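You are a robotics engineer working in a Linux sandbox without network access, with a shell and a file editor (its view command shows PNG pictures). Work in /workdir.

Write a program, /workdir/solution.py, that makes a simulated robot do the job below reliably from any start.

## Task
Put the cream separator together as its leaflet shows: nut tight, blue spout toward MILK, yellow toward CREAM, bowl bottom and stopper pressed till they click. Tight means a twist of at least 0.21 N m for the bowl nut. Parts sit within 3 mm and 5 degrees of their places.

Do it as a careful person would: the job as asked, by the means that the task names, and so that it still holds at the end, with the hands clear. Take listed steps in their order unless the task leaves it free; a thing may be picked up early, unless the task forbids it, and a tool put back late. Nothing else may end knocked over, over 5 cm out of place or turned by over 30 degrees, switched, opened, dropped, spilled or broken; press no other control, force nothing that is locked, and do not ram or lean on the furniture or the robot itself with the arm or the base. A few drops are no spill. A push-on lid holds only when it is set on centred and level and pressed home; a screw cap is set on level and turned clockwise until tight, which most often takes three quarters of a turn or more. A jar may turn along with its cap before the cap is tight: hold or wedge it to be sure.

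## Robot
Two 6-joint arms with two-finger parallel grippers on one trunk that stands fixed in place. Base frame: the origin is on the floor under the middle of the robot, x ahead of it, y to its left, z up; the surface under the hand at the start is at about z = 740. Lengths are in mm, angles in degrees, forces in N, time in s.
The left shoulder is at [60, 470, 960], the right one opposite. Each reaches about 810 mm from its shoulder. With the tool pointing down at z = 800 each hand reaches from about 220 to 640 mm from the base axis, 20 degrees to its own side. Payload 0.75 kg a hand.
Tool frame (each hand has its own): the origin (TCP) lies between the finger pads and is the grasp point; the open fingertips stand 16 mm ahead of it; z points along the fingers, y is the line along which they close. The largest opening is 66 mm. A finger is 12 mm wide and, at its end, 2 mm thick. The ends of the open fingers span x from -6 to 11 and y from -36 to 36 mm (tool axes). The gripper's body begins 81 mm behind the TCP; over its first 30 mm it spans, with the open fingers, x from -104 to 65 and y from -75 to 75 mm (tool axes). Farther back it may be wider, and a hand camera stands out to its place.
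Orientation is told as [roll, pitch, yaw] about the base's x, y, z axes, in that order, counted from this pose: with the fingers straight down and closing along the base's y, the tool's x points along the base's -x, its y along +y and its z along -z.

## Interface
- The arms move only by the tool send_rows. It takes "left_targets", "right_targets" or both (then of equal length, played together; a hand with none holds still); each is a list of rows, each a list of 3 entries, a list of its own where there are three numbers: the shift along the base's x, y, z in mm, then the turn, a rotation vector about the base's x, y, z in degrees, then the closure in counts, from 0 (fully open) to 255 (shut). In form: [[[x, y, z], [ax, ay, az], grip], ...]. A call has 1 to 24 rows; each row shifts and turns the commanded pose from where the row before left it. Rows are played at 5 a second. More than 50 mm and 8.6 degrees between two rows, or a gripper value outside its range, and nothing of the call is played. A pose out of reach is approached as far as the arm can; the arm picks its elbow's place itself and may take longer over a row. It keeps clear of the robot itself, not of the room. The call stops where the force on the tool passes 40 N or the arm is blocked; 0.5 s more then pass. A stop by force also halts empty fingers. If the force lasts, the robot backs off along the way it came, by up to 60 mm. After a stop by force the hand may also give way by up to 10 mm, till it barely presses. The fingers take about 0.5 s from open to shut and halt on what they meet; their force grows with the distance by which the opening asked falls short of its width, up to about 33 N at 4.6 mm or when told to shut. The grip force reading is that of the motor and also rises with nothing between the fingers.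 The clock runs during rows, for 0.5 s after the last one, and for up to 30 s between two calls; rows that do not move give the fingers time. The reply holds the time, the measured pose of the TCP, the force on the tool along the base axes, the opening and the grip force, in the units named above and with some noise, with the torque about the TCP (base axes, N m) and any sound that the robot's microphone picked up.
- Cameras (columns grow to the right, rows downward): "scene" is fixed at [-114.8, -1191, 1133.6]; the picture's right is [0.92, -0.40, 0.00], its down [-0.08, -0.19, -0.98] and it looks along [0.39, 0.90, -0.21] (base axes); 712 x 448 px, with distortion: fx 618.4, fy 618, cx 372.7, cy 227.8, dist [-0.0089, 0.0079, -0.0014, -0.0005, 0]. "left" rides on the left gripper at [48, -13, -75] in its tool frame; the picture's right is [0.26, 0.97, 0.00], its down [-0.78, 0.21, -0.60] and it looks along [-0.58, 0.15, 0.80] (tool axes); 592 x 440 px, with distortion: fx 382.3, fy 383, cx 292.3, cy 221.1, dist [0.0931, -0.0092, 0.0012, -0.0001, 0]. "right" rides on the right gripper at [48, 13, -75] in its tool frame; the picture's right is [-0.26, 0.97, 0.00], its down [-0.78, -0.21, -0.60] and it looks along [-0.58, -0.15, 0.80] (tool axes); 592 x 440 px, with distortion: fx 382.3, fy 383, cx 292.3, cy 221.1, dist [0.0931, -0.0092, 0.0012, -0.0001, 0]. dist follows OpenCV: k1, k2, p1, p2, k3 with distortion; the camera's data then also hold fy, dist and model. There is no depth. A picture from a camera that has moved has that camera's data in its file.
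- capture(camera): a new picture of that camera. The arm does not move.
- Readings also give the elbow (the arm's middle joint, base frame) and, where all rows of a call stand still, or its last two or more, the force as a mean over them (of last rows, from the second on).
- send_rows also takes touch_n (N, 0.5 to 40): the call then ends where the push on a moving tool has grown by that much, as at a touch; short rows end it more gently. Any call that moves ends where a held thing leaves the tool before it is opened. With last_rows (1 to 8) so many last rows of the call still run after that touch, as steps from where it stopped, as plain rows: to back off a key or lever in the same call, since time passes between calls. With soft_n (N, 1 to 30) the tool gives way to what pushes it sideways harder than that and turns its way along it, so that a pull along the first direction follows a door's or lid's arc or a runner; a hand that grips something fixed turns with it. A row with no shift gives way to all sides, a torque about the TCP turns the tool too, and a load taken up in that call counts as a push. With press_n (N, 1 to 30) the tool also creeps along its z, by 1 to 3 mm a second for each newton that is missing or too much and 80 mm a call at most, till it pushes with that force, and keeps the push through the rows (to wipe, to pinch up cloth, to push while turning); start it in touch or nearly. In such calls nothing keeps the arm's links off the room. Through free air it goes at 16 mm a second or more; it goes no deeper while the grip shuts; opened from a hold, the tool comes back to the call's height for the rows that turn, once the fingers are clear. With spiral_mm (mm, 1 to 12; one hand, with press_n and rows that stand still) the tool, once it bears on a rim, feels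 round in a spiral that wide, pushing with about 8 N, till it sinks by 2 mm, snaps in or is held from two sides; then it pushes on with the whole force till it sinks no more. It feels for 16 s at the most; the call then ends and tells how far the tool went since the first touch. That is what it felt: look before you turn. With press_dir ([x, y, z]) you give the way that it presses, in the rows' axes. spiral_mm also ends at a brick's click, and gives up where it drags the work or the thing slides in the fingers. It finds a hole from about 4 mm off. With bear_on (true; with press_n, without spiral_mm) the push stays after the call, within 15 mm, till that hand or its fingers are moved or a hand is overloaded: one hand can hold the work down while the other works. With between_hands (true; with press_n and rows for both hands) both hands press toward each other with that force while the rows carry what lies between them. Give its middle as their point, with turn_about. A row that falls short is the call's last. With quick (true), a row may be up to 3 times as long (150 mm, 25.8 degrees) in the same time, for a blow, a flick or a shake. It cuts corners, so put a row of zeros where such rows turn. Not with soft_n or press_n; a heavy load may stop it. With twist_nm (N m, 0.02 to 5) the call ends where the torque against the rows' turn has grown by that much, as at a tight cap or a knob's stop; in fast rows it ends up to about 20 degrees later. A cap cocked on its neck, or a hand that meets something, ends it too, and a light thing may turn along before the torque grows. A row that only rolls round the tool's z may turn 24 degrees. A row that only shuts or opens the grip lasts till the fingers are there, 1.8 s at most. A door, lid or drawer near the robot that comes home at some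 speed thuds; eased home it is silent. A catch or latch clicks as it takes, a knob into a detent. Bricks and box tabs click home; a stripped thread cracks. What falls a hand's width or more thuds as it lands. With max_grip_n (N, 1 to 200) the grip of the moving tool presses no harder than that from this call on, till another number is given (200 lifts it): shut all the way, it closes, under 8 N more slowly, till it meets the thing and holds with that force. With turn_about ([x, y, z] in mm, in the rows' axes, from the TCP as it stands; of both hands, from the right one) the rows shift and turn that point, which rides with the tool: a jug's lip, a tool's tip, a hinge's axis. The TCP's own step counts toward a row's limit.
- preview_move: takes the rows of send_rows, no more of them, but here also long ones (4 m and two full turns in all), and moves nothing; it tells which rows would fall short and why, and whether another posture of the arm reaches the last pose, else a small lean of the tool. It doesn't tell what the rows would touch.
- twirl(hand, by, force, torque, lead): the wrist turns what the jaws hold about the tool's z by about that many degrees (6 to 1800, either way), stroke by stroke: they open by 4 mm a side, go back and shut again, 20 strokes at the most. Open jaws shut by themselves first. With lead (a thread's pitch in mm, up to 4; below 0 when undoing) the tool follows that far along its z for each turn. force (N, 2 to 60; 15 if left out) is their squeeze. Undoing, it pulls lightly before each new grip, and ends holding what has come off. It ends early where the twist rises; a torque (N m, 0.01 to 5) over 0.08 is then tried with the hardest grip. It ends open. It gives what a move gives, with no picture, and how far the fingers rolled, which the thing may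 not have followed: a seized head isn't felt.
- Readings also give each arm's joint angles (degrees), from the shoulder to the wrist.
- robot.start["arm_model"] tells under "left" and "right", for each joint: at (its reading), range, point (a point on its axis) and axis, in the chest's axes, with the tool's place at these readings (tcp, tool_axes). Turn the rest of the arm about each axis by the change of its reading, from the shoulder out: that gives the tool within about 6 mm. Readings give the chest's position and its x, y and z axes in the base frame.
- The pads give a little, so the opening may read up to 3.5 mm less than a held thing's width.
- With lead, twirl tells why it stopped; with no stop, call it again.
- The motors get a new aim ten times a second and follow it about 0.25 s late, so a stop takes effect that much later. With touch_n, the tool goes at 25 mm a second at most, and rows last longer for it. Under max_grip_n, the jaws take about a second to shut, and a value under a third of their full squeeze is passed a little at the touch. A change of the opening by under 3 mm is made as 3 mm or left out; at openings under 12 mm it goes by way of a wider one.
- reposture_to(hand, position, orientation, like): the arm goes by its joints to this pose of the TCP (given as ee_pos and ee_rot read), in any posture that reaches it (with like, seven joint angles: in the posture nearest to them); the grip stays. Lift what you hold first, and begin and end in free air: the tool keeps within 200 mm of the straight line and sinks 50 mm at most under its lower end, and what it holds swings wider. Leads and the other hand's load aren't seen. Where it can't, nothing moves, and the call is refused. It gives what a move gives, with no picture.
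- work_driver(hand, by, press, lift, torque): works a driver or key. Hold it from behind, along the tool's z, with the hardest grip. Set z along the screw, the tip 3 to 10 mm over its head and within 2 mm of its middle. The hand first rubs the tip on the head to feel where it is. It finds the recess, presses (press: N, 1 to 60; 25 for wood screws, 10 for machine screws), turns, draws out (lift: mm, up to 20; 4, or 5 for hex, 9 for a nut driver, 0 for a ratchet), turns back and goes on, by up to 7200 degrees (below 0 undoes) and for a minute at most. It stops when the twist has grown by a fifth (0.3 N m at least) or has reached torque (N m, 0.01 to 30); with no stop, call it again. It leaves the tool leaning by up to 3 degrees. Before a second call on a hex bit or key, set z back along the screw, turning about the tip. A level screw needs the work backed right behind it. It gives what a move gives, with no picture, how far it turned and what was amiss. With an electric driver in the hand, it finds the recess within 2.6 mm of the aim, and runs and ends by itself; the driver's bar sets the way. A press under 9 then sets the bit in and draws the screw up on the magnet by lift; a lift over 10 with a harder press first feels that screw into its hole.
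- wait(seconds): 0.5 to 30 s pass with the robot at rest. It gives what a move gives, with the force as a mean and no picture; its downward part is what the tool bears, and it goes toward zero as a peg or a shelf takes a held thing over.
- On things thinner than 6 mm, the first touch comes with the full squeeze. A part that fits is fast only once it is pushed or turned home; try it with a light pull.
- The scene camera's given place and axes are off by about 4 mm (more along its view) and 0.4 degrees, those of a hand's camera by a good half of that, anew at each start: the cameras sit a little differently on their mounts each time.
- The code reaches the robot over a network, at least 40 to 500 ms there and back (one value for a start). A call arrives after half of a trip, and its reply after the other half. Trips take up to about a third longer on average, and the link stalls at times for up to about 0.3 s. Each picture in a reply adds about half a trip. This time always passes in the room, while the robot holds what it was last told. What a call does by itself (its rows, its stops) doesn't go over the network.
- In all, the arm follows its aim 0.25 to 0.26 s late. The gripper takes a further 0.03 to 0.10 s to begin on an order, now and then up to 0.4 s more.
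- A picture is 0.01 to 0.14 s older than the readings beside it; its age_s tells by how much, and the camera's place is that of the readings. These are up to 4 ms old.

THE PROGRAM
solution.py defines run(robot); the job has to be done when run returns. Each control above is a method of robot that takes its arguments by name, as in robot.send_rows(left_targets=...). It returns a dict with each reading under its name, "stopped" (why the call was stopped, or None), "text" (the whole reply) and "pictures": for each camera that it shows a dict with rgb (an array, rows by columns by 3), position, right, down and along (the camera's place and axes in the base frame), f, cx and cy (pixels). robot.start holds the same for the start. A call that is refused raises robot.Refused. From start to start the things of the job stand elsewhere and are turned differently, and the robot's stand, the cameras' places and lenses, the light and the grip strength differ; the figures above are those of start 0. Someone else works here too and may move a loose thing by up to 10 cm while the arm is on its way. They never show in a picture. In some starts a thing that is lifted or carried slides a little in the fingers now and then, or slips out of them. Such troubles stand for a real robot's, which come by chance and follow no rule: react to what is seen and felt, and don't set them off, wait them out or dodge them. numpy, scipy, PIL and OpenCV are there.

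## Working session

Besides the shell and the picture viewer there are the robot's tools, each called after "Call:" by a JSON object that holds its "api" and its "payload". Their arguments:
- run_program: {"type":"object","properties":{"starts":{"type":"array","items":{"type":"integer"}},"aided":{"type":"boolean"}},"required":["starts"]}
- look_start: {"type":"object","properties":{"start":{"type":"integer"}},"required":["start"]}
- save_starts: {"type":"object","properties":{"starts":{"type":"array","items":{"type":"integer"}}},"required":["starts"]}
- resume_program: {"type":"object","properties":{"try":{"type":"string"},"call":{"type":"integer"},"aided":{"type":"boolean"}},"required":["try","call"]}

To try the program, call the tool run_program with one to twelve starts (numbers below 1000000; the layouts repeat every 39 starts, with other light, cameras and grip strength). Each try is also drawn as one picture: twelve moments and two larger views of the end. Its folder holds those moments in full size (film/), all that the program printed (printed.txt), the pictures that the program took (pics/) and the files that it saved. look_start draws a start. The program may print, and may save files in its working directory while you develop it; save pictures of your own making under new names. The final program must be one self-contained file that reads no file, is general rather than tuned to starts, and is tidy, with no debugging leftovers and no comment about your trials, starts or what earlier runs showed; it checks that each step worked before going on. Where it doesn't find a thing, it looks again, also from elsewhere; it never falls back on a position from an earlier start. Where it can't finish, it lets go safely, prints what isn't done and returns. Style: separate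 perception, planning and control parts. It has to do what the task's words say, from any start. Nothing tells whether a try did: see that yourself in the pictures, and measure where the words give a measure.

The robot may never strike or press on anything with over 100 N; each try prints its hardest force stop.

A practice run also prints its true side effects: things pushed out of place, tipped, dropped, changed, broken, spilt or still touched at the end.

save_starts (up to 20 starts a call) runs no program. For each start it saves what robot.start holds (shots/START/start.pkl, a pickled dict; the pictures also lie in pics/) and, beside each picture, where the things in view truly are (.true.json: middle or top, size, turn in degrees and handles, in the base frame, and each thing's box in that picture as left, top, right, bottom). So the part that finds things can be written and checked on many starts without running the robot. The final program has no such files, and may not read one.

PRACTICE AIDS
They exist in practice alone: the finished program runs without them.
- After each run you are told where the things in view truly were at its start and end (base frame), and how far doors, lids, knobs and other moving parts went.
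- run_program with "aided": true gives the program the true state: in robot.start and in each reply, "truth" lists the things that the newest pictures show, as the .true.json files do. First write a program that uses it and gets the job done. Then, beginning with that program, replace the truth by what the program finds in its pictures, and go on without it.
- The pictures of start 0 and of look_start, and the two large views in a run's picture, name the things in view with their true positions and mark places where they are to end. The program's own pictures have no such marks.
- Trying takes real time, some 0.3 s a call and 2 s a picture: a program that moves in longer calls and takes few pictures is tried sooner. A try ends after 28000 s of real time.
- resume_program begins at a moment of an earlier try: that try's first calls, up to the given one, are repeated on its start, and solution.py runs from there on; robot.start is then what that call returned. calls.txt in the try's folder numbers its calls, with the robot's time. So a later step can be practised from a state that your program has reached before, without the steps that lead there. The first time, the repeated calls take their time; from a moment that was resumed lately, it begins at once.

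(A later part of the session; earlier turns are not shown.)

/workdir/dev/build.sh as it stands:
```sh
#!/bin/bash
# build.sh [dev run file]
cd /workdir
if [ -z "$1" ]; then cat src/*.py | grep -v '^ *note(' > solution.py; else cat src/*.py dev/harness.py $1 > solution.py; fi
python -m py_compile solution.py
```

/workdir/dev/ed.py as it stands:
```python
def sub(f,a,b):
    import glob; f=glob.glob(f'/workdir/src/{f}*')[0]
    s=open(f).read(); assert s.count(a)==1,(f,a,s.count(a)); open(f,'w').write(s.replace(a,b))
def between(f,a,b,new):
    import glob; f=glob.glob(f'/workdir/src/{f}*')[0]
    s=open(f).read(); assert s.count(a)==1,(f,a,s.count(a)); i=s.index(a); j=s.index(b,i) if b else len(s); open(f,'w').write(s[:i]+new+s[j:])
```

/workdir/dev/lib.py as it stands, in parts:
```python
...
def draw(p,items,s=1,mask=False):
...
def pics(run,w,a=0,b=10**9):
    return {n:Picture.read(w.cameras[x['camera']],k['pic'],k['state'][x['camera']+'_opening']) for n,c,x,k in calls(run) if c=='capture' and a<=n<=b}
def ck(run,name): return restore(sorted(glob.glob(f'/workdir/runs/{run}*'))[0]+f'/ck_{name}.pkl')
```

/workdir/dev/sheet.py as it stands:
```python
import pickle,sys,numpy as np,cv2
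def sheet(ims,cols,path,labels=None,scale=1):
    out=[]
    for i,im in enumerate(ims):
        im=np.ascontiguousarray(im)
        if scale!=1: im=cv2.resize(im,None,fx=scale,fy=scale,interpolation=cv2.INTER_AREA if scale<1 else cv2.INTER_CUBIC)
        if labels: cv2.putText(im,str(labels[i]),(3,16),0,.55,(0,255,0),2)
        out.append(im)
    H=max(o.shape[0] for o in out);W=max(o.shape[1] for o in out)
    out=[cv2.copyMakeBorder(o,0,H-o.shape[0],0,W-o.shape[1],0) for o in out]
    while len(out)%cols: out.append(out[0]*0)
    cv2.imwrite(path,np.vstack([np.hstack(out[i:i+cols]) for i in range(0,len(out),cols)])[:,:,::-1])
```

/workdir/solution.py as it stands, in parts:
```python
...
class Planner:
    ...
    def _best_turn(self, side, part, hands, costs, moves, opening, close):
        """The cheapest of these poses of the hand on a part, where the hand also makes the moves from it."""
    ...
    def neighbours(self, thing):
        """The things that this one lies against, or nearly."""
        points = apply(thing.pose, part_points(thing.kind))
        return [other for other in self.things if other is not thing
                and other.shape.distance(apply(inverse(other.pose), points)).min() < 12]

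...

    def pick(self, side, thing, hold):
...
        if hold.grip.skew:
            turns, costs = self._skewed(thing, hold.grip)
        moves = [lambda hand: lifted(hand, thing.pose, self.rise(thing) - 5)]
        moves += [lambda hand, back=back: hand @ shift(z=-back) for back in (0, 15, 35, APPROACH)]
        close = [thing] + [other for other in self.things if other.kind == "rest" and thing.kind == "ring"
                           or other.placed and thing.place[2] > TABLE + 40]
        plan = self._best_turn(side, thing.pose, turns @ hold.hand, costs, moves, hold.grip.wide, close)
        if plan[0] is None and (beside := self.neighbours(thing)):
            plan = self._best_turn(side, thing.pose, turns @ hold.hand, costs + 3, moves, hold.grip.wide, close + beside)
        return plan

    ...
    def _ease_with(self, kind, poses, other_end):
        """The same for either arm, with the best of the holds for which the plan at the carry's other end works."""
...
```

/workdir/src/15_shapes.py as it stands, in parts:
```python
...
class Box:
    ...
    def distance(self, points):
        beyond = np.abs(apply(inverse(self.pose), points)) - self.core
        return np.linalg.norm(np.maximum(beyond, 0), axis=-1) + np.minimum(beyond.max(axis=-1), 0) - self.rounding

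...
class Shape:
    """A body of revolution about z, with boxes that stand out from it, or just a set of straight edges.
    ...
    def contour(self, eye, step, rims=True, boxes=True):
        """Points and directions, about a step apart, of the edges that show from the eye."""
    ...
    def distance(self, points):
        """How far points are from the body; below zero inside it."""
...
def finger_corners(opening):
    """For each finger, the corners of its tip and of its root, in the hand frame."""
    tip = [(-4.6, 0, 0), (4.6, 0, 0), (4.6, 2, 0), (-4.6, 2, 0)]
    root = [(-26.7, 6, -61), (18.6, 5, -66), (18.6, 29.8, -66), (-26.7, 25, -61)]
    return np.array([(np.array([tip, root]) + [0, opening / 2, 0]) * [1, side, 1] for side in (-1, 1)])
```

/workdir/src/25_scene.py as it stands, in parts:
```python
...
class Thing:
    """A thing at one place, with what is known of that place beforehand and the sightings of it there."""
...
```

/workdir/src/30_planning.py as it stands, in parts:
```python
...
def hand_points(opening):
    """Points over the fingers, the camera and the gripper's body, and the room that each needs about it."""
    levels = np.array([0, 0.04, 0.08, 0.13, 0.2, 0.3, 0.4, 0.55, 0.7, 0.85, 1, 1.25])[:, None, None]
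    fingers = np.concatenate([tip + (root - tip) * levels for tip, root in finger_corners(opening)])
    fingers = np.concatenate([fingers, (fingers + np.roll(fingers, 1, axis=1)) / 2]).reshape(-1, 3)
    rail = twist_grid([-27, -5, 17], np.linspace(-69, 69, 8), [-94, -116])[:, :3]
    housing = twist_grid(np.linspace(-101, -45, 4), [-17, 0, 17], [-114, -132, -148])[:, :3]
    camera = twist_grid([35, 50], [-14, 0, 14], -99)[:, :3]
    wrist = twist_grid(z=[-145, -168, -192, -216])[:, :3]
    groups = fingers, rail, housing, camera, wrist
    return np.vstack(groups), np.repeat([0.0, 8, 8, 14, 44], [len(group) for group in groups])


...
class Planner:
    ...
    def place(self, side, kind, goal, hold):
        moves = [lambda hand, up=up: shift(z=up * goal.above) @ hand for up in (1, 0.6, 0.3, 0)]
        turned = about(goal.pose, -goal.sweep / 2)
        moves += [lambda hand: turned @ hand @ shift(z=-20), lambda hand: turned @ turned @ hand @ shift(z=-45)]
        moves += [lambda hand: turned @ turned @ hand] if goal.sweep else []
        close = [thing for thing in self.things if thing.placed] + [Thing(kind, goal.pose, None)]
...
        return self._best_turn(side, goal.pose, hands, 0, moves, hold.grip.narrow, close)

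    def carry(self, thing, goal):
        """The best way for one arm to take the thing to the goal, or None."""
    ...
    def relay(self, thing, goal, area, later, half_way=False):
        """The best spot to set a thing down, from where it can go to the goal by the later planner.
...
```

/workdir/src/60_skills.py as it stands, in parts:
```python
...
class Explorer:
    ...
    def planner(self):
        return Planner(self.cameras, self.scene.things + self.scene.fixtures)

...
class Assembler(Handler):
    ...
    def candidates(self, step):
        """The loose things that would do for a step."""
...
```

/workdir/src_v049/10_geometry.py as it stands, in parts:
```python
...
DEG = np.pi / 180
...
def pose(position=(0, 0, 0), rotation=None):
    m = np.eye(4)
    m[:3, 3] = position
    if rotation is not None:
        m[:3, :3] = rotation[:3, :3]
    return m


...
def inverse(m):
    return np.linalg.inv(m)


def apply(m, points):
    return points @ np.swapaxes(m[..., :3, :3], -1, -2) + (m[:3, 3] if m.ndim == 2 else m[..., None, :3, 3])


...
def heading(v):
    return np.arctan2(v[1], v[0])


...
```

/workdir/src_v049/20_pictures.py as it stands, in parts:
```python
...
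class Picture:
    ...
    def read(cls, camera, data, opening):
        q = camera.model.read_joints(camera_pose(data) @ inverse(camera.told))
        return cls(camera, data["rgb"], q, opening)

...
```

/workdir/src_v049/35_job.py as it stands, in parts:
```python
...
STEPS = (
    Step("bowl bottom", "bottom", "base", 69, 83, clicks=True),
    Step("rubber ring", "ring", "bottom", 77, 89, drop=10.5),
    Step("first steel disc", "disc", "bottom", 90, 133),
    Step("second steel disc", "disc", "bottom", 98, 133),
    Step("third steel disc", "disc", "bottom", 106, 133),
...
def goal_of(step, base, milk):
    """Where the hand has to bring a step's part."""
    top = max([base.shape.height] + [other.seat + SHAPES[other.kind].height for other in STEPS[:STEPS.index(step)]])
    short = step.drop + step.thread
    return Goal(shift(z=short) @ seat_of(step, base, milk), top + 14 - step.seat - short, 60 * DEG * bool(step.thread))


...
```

View /workdir/pics/rs.png

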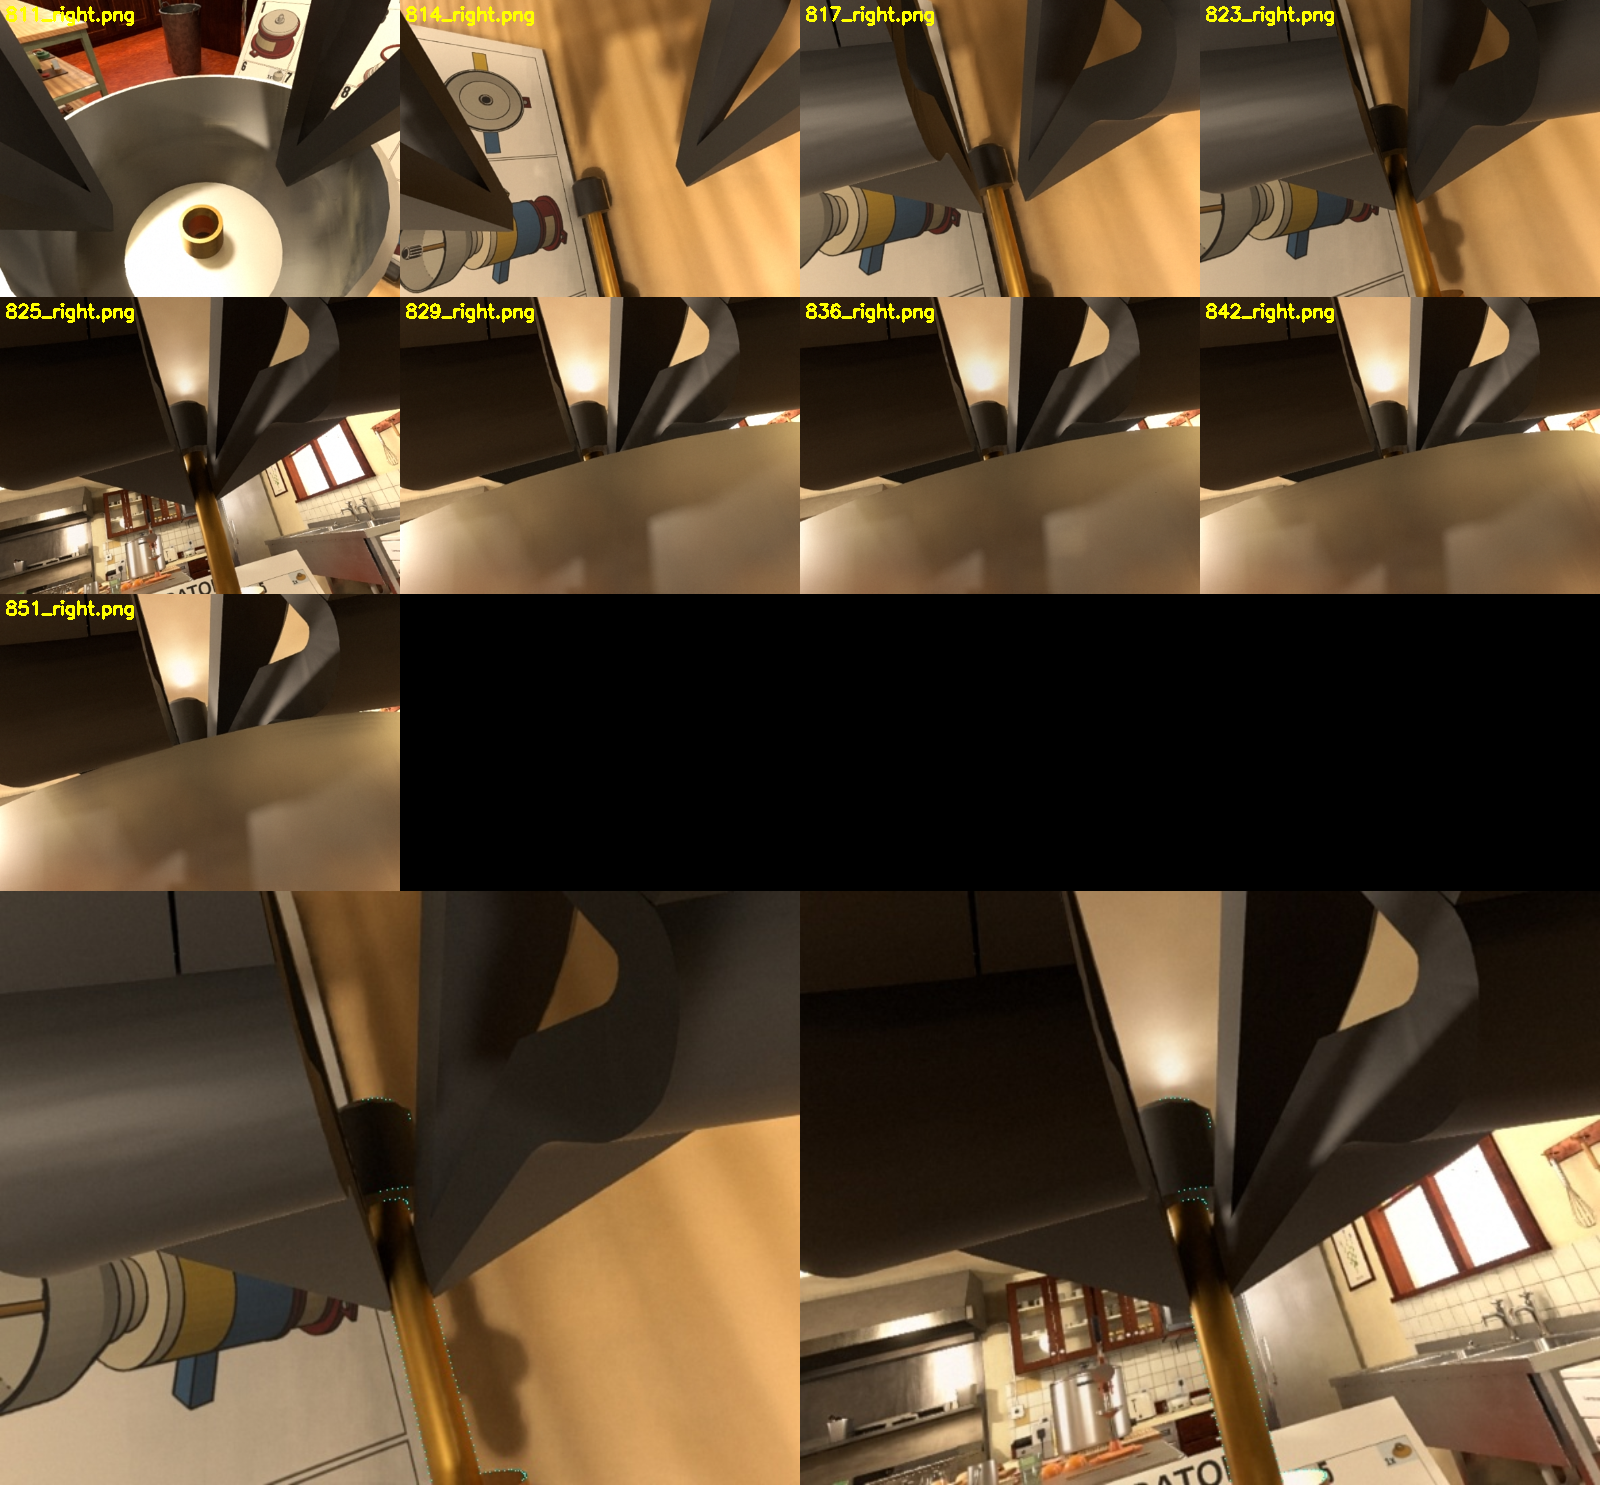

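```bash
cd /workdir/dev; export OMP_NUM_THREADS=1; cat > t85.py <<'E'
from lib import *
def dense(opening):
    lv=np.linspace(0,1.25,90)[:,None,None]
    f=np.concatenate([tip+(root-tip)*lv for tip,root in finger_corners(opening)])
    return np.concatenate([f+(np.roll(f,1,axis=1)-f)*s for s in (0,.25,.5,.75)]).reshape(-1,3)
import sys
ks=[int(a) for a in sys.argv[1:]] or [13]
for f in sorted(glob.glob('/workdir/runs/04[39]_*/ck_step13.pkl')):
    run=os.path.basename(os.path.dirname(f)); out=[]
    for k in ks:
        w=ck(run,f'step{k}'); step=STEPS[k]; goal=goal_of(step,w.base,w.milk)
        if not w.candidates(step): continue
        t=w.candidates(step)[0]; c=w.planner.carry(t,goal)
        if not c: out.append('none'); continue
        P=apply(goal.pose@c.place,dense(c.grip.narrow))
        g=min(o.shape.distance(apply(inverse(o.pose),P)).min() for o in w.scene.things if o.placed)
        out.append(f'{step.kind} c={c.cost:.1f} mid={c.grip.middle} tilt={np.arccos(-c.place[2,2])/DEG:.0f} gap={g:.1f}')
    print(run,*out,sep=' | ')
E
time python t85.py 11 13
```

```text
043_start222 | float c=2.8 mid=18 tilt=20 gap=4.2 | none
043_start223 | float c=0.2 mid=18 tilt=0 gap=5.2 | stopper c=0.5 mid=78.0 tilt=50 gap=31.7
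043_start224 | float c=0.2 mid=18 tilt=0 gap=5.2 | stopper c=2.9 mid=78.0 tilt=80 gap=0.6
043_start225 | float c=0.1 mid=18 tilt=0 gap=4.4 | none
043_start226 | float c=1.2 mid=18 tilt=10 gap=5.1 | stopper c=4.3 mid=78.0 tilt=90 gap=-1.4
043_start227 | float c=1.4 mid=18 tilt=10 gap=4.5 | stopper c=4.6 mid=57 tilt=75 gap=-1.4
043_start228 | float c=0.0 mid=18 tilt=0 gap=5.1 | stopper c=4.4 mid=78.0 tilt=80 gap=-0.2
043_start229 | float c=0.0 mid=18 tilt=0 gap=4.8 | stopper c=0.8 mid=78.0 tilt=50 gap=32.8
043_start230 | float c=0.5 mid=18 tilt=5 gap=5.7 | stopper c=1.4 mid=78.0 tilt=55 gap=29.3
043_start231 | float c=0.0 mid=18 tilt=0 gap=4.2 | stopper c=1.1 mid=78.0 tilt=60 gap=26.0
043_start232 | float c=0.0 mid=18 tilt=0 gap=5.4 | stopper c=0.6 mid=78.0 tilt=45 gap=35.2
043_start233 | float c=1.7 mid=18 tilt=15 gap=3.3 | stopper c=9.9 mid=83 tilt=90 gap=3.3
049_start246 | float c=0.0 mid=18 tilt=0 gap=4.9 | stopper c=5.3 mid=83 tilt=90 gap=3.3
049_start247 | float c=3.0 mid=18 tilt=20 gap=3.9 | stopper c=9.7 mid=57 tilt=75 gap=-1.5
049_start248 | float c=0.3 mid=18 tilt=5 gap=5.6 | stopper c=0.8 mid=78.0 tilt=55 gap=29.5
049_start249 | float c=0.8 mid=18 tilt=10 gap=4.6 | stopper c=6.7 mid=83 tilt=75 gap=19.1
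049_start250 | float c=2.3 mid=18 tilt=15 gap=4.3 | stopper c=2.0 mid=78.0 tilt=65 gap=15.6
049_start251 | float c=0.0 mid=18 tilt=0 gap=5.5 | stopper c=0.6 mid=78.0 tilt=45 gap=35.4
049_start252 | float c=3.3 mid=18 tilt=20 gap=2.6 | stopper c=0.4 mid=78.0 tilt=45 gap=35.5
049_start253 | float c=2.4 mid=18 tilt=20 gap=2.2 | stopper c=1.2 mid=78.0 tilt=55 gap=28.8
049_start254 | float c=0.0 mid=18 tilt=0 gap=5.4 | stopper c=2.7 mid=78.0 tilt=50 gap=32.6
049_start255 | float c=0.0 mid=18 tilt=0 gap=5.1 | stopper c=5.7 mid=83 tilt=90 gap=3.5
049_start257 | float c=1.1 mid=18 tilt=10 gap=4.6 | stopper c=4.1 mid=78.0 tilt=80 gap=9.4
real	1m46.647s
user	1m45.594s
sys	0m0.135s
```

```bash
cd /workdir; export OMP_NUM_THREADS=1; python - <<'E'
exec(open('dev/ed.py').read())
sub('30','0.7, 0.85, 1, 1.25])','0.7, 0.85, 1, 1.12, 1.25])')
sub('30','''        close = [thing for thing in self.things if thing.placed] + [Thing(kind, goal.pose, None)]
''','''        close = [thing for thing in self.things if thing.placed and kind != "stopper"] + [Thing(kind, goal.pose, None)]
''')
E
cd dev; cat > t86.py <<'E'
from lib import *
import multiprocessing as mp
def dense(opening):
    lv=np.linspace(0,1.25,90)[:,None,None]
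    f=np.concatenate([tip+(root-tip)*lv for tip,root in finger_corners(opening)])
    return np.concatenate([f+(np.roll(f,1,axis=1)-f)*s for s in (0,.25,.5,.75)]).reshape(-1,3)
def job(run):
    t0=time.time(); w=ck(run,'step13'); step=STEPS[13]; goal=goal_of(step,w.base,w.milk)
    t=w.candidates(step)[0]; p=w.planner; c=p.carry(t,goal); s='none'
    if c:
        P=apply(goal.pose@c.place,dense(c.grip.narrow))
        g=min(o.shape.distance(apply(inverse(o.pose),P)).min() for o in w.scene.things if o.placed)
        s=f'c={c.cost:.1f} mid={c.grip.middle} tilt={np.arccos(-c.place[2,2])/DEG:.0f} gap={g:.1f}'
    if not c or c.cost>3.5:
        r=p.relay(t,goal,w.area,p); s+=f' | relay {r and (round(r[0],1),r[2].grip.middle,r[2].grip.wide)}'
    return run,s,round(time.time()-t0)
if __name__=='__main__':
    runs=[os.path.basename(os.path.dirname(f)) for f in sorted(glob.glob('/workdir/runs/04[39]_*/ck_step13.pkl'))]
    with mp.Pool(2) as P:
        for r in P.imap(job,runs): print(*r)
E
time python t86.py
```

```text
043_start222 none | relay (np.float64(4.1), 44, 33) 15
043_start223 c=0.5 mid=78.0 tilt=50 gap=31.7 0
043_start224 c=4.5 mid=83 tilt=75 gap=10.9 | relay (np.float64(1.7), 78.0, 34) 25
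043_start225 none | relay (np.float64(3.6), 44, 33) 15
043_start226 c=5.4 mid=83 tilt=55 gap=33.8 | relay (np.float64(2.1), 78.0, 34) 21
043_start227 c=5.3 mid=83 tilt=65 gap=26.9 | relay (np.float64(2.6), 34, 24) 13
043_start228 c=5.7 mid=83 tilt=75 gap=10.7 | relay (np.float64(2.0), 44, 33) 13
043_start229 c=0.8 mid=78.0 tilt=50 gap=32.8 0
043_start230 c=1.4 mid=78.0 tilt=55 gap=29.3 1
043_start231 c=1.1 mid=78.0 tilt=60 gap=26.0 0
043_start232 c=0.6 mid=78.0 tilt=45 gap=35.2 0
043_start233 none | relay (np.float64(3.4), 78.0, 34) 19
049_start246 none | relay (np.float64(2.3), 44, 33) 16
049_start247 none | relay (np.float64(7.7), 57, 16) 4
049_start248 c=0.8 mid=78.0 tilt=55 gap=29.5 0
049_start249 c=6.7 mid=83 tilt=75 gap=19.1 | relay (np.float64(3.3), 30, 16) 26
049_start250 c=2.0 mid=78.0 tilt=65 gap=15.6 1
049_start251 c=0.6 mid=78.0 tilt=45 gap=35.4 0
049_start252 c=0.4 mid=78.0 tilt=45 gap=35.5 0
049_start253 c=1.2 mid=78.0 tilt=55 gap=28.8 1
049_start254 c=2.7 mid=78.0 tilt=50 gap=32.6 5
049_start255 c=8.5 mid=83 tilt=75 gap=10.7 | relay (np.float64(2.2), 78.0, 34) 11
049_start257 c=4.1 mid=78.0 tilt=80 gap=9.4 | relay (np.float64(2.8), 34, 24) 12
real	1m43.241s
user	3m0.577s
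sys	0m10.537s
```

```bash
cd /workdir/dev; export OMP_NUM_THREADS=1; cat > t87.py <<'E'
from lib import *
for f in sorted(glob.glob('/workdir/runs/04[39]_*/ck_step0.pkl')):
    run=os.path.basename(os.path.dirname(f)); w=ck(run,'step0'); lf=w.scene.fixtures[0]
    print(run,int(run[-3:])%39,w.base.place[:2].round(),(lf.place-w.base.place)[:2].round(),round(heading(lf.pose[:3,0])/DEG,1))
ims=[]
for run in ('049_start252','049_start248'):
    w=ck(run,'step0'); lf=w.scene.fixtures[0]; P=pics(run,w,0,32)
    S=Shape(edges=[[(0,-210,1),(0,210,1)]]+[[(0,y,1),(80,y,158)] for y in (-210,210)])
    best=sorted(P.values(),key=lambda p:-len(p.contour(S,lf.pose,4,())[0]))[:3]
    ims+=[draw(p,[(S,lf.pose,(255,0,0))]) for p in best]
sheet(ims,3,'/workdir/pics/x.png')
E
python t87.py
```

```text
043_start222 27 [421.  -1.] [208.  -2.] 0.0
043_start223 28 [ 423. -101.] [204.  -6.] -1.5
043_start224 29 [421. -96.] [202.   4.] 2.5
043_start225 30 [ 416. -101.] [208.   0.] -0.5
043_start226 31 [ 418. -104.] [208.  -2.] -0.5
043_start227 32 [ 475. -101.] [206. -16.] -0.5
043_start228 33 [ 424. -143.] [208.   2.] 1.0
043_start229 34 [ 473. -152.] [184. -50.] -0.5
043_start230 35 [419. -97.] [208.   2.] 0.0
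043_start231 36 [ 419. -151.] [198.   6.] -1.5
043_start232 37 [ 476. -151.] [210.  -2.] -0.5
043_start233 38 [422. -52.] [196. -38.] -1.0
049_start246 12 [ 416. -158.] [208.  -4.] -0.5
049_start247 13 [419.   6.] [208.   2.] 1.0
049_start248 14 [465. -94.] [200.   6.] 2.5
049_start249 15 [423. -99.] [208.   0.] 0.0
049_start250 16 [ 468. -250.] [204.  10.] 1.0
049_start251 17 [ 465. -198.] [202.  44.] -1.5
049_start252 18 [ 419. -103.] [178.   2.] -3.0
049_start253 19 [ 421. -205.] [208. -90.] -0.5
049_start254 20 [ 415. -303.] [206.   8.] -0.5
049_start255 21 [ 419. -202.] [208.  -2.] -0.5
049_start256 22 [ 422. -103.] [196.  24.] -2.0
049_start257 23 [ 427. -100.] [208.   0.] -0.5
```

View /workdir/pics/x.png

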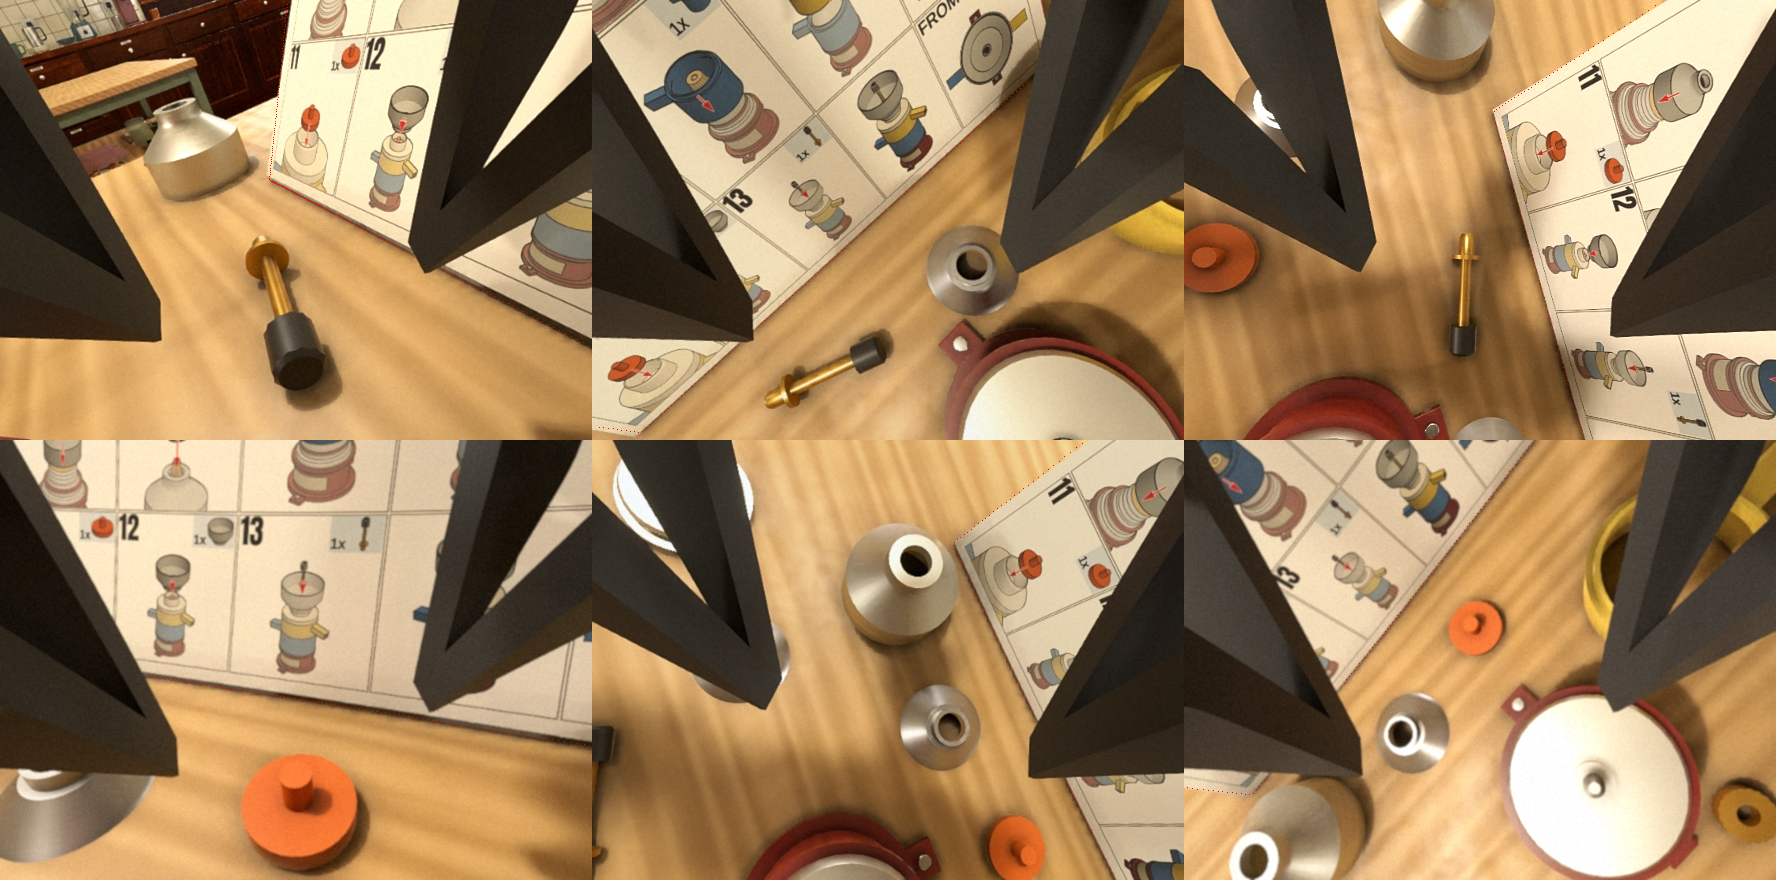

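```bash
cd /workdir; export OMP_NUM_THREADS=1; dev/build.sh; python dev/unused.py; awk 'length>120' solution.py; diff <(cat src_v049/*.py) <(cat src/*.py) | grep '^>' 
```

```text
[]
            plan = self._best_turn(side, thing.pose, turns @ hold.hand, costs + 3, moves, hold.grip.wide, close + beside)
                guess += self._ease_with(thing.kind, spots, lambda side, hold: later.place(side, thing.kind, goal, hold))
>     "disc": Shape([(10.4, 14), (10.4, 22), (13.5, 22), (13.5, 14), (17, 14), (32.9, 0), (30.8, 0), (14.8, 14)]),
> REVERSIBLE = ("ring", "nut")
>     guesses = [g for g in guesses if (g[2, 2] > -0.5 or kind not in REVERSIBLE) and is_borne(shape, g, others, 15)]
>     The fingers lie along the wall, swung outwards by wall degrees: 0 from the part's top, 180 from its foot.
>     wall: float = 0
> 
>     @property
>     def thin(self):
>         """Whether the wall sinks so far into the pads that the opening doesn't tell of it."""
>         return self.width < 2
> BY_THE_FOOT = Grip(53.2, 12, 4, 3.4, 20, 14, (0, 15, -15, 30, -30, 45), wall=180)
>     "disc": [Grip(29, 6.5, 2.5, 1.6, 16, 36, (0, 15, -15, 30, -30), wall=131.3)],
>     "hood": [Grip(0, 55.5, 60.5, 36, 56, 48, (65, 75, 85))],
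>     "float": [Grip(0, 10.1, 4.8, 44, 60, 60, (75, 85), wall=180)],
>                 Grip(0, 4.5, 83, 18.4, 29, 30, (55, 65, 75, 90, 105, 115, 125), 30),
>                 Grip(0, 3.5, 30, 8, 16, 16, (45, 60, 75, 90, 105), 15),
>                 Grip(0, 3.5, 57, 8, 16, 16, (75, 90, 105, 120, 135), 15)],
>         return [Hold(abs(tilt / DEG - 50) / 30 if grip is GRIPS[kind]
>                      else 1.5 + 8 / (grip.wide - grip.width) + abs(tilt / DEG - 90) / 30,
>         depth = min(((grip.middle - grip.tip) / np.cos(grip.wall * DEG) - 3.0 * abs(np.sin(tilt))) / np.cos(tilt), 14)
>             facing = turn(0, -(side or 1) * grip.wall * DEG) @ pointing_down(0, tilt)
> def hold_turns(kind, at, grip):
>     """The turns about a part's axis that leave a hold the same hold; on a lying part, those from above."""
>     if grip.radius or abs(at[2, 2]) > 0.5:
>         return turn(2, np.arange(0, 360, 5) * DEG)
>     return turn(2, heading(at[2, :2]) + np.pi + steps(45, 5) * DEG)
>     levels = np.array([0, 0.04, 0.08, 0.13, 0.2, 0.3, 0.4, 0.55, 0.7, 0.85, 1, 1.12, 1.25])[:, None, None]
> def half_raised(shape):
>     """Poses on the way from upside down to upright: a spout lies on its side, other parts lean, about to fall flat."""
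>     slope, turns = (90, (66, -66)) if shape.boxes else (60, (0, 180))
>     foot = shape.outline[shape.outline[:, 1] == 0, 0].max()
>     return shift(z=TABLE + foot * np.sin(slope * DEG)) @ turn(1, slope * DEG) @ turn(2, np.array(turns) * DEG)
>     moved[..., :3, 3] += height * way / np.maximum(way[..., 2:], 0.5)
>                 turns.append(inverse(stopper.pose) @ swung[1] @ hold_turns("stopper", stopper.pose, grip))
>     def neighbours(self, thing):
>         """The things that this one lies against, or nearly."""
>         points = apply(thing.pose, part_points(thing.kind))
>         return [other for other in self.things if other is not thing
>                 and other.shape.distance(apply(inverse(other.pose), points)).min() < 12]
> 
>         turns, costs = hold_turns(thing.kind, thing.pose, hold.grip), 0
>         plan = self._best_turn(side, thing.pose, turns @ hold.hand, costs, moves, hold.grip.wide, close)
>         if plan[0] is None and (beside := self.neighbours(thing)):
>             plan = self._best_turn(side, thing.pose, turns @ hold.hand, costs + 3, moves, hold.grip.wide, close + beside)
>         return plan
>         close = [thing for thing in self.things if thing.placed and kind != "stopper"] + [Thing(kind, goal.pose, None)]
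>         hands = hold_turns(kind, goal.pose, hold.grip) @ hold.hand
>     def free_spots(self, thing, area, half_way=False):
>         rests = half_raised(thing.shape) if half_way else [resting(thing.kind, thing.pose)]
>         turns = TURNS[::3] if half_way or thing.shape.boxes or thing.kind == "stopper" else np.zeros(1)
>         points, needs = (values[::5] for values in hand_points(20))
>             for index in np.argsort(costs)[:min(np.isfinite(costs).sum(), 120):1 + len(costs) // 100]:
>                 clear = (apply(hands, points)[..., 2] - needs).min(axis=1) > TABLE + 8
>     def relay(self, thing, goal, area, later, half_way=False):
>         With half_way, a thing that has fallen over is only half raised there.
>         spots, room = self.changed(added=later.things).free_spots(thing, area, half_way)
>         if half_way:
>             guess = self._ease_with(thing.kind, spots, lambda side, hold: self.pick(side, thing, hold))
>             if thing.shape.boxes:
>                 guess += self._ease_with(thing.kind, spots, lambda side, hold: later.place(side, thing.kind, goal, hold))
>             spot = Goal(spots[index], 35)
>             moved = Thing(thing.kind, spot.pose if thing.shape.boxes else resting(thing.kind, spot.pose), None)
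>         spots, room = self.free_spots(held, area, half_way=grip.wall > 0)
>         opening, width = self.arm.opening, self.grip.width
>         return -4 < opening - width < 2.5 and (opening > 0.25 * width or self.grip.thin)
>         elif self.grip.thin:
>             raise Trouble("the part doesn't show in the hand")
>             if not carry and not relay and thing.kind != "stopper" and lean(thing.pose) > 45 * DEG:
>                 relay = planner.relay(thing, goal, self.area, planner, half_way=True)
```

```bash
cd /workdir; export OMP_NUM_THREADS=1; python - <<'E'
exec(open('dev/ed.py').read())
sub('30','''        plan = self._best_turn(side, thing.pose, turns @ hold.hand, costs, moves, hold.grip.wide, close)
        if plan[0] is None and (beside := self.neighbours(thing)):
            plan = self._best_turn(side, thing.pose, turns @ hold.hand, costs + 3, moves, hold.grip.wide, close + beside)
''','''        hands = turns @ hold.hand
        plan = self._best_turn(side, thing.pose, hands, costs, moves, hold.grip.wide, close)
        if plan[0] is None and (beside := self.neighbours(thing)):
            plan = self._best_turn(side, thing.pose, hands, costs + 4, moves, hold.grip.wide, close + beside)
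''')
sub('30','''    def pick(self, side, thing, hold):
''','''    def pick(self, side, thing, hold):
        """The hand's best pose on a thing for a hold, and its cost. At need, the fingers come close to neighbours."""
''')
sub('30','''                guess += self._ease_with(thing.kind, spots, lambda side, hold: later.place(side, thing.kind, goal, hold))
''','''                guess += self._ease_with(thing.kind, spots,
                                         lambda side, hold: later.place(side, thing.kind, goal, hold))
''')
E
dev/build.sh; python dev/unused.py; awk 'length>120' solution.py; cp solution.py final_v053.py; rm -rf src_v053; cp -r src src_v053; dev/build.sh dev/full.py
```

```text
[]
```

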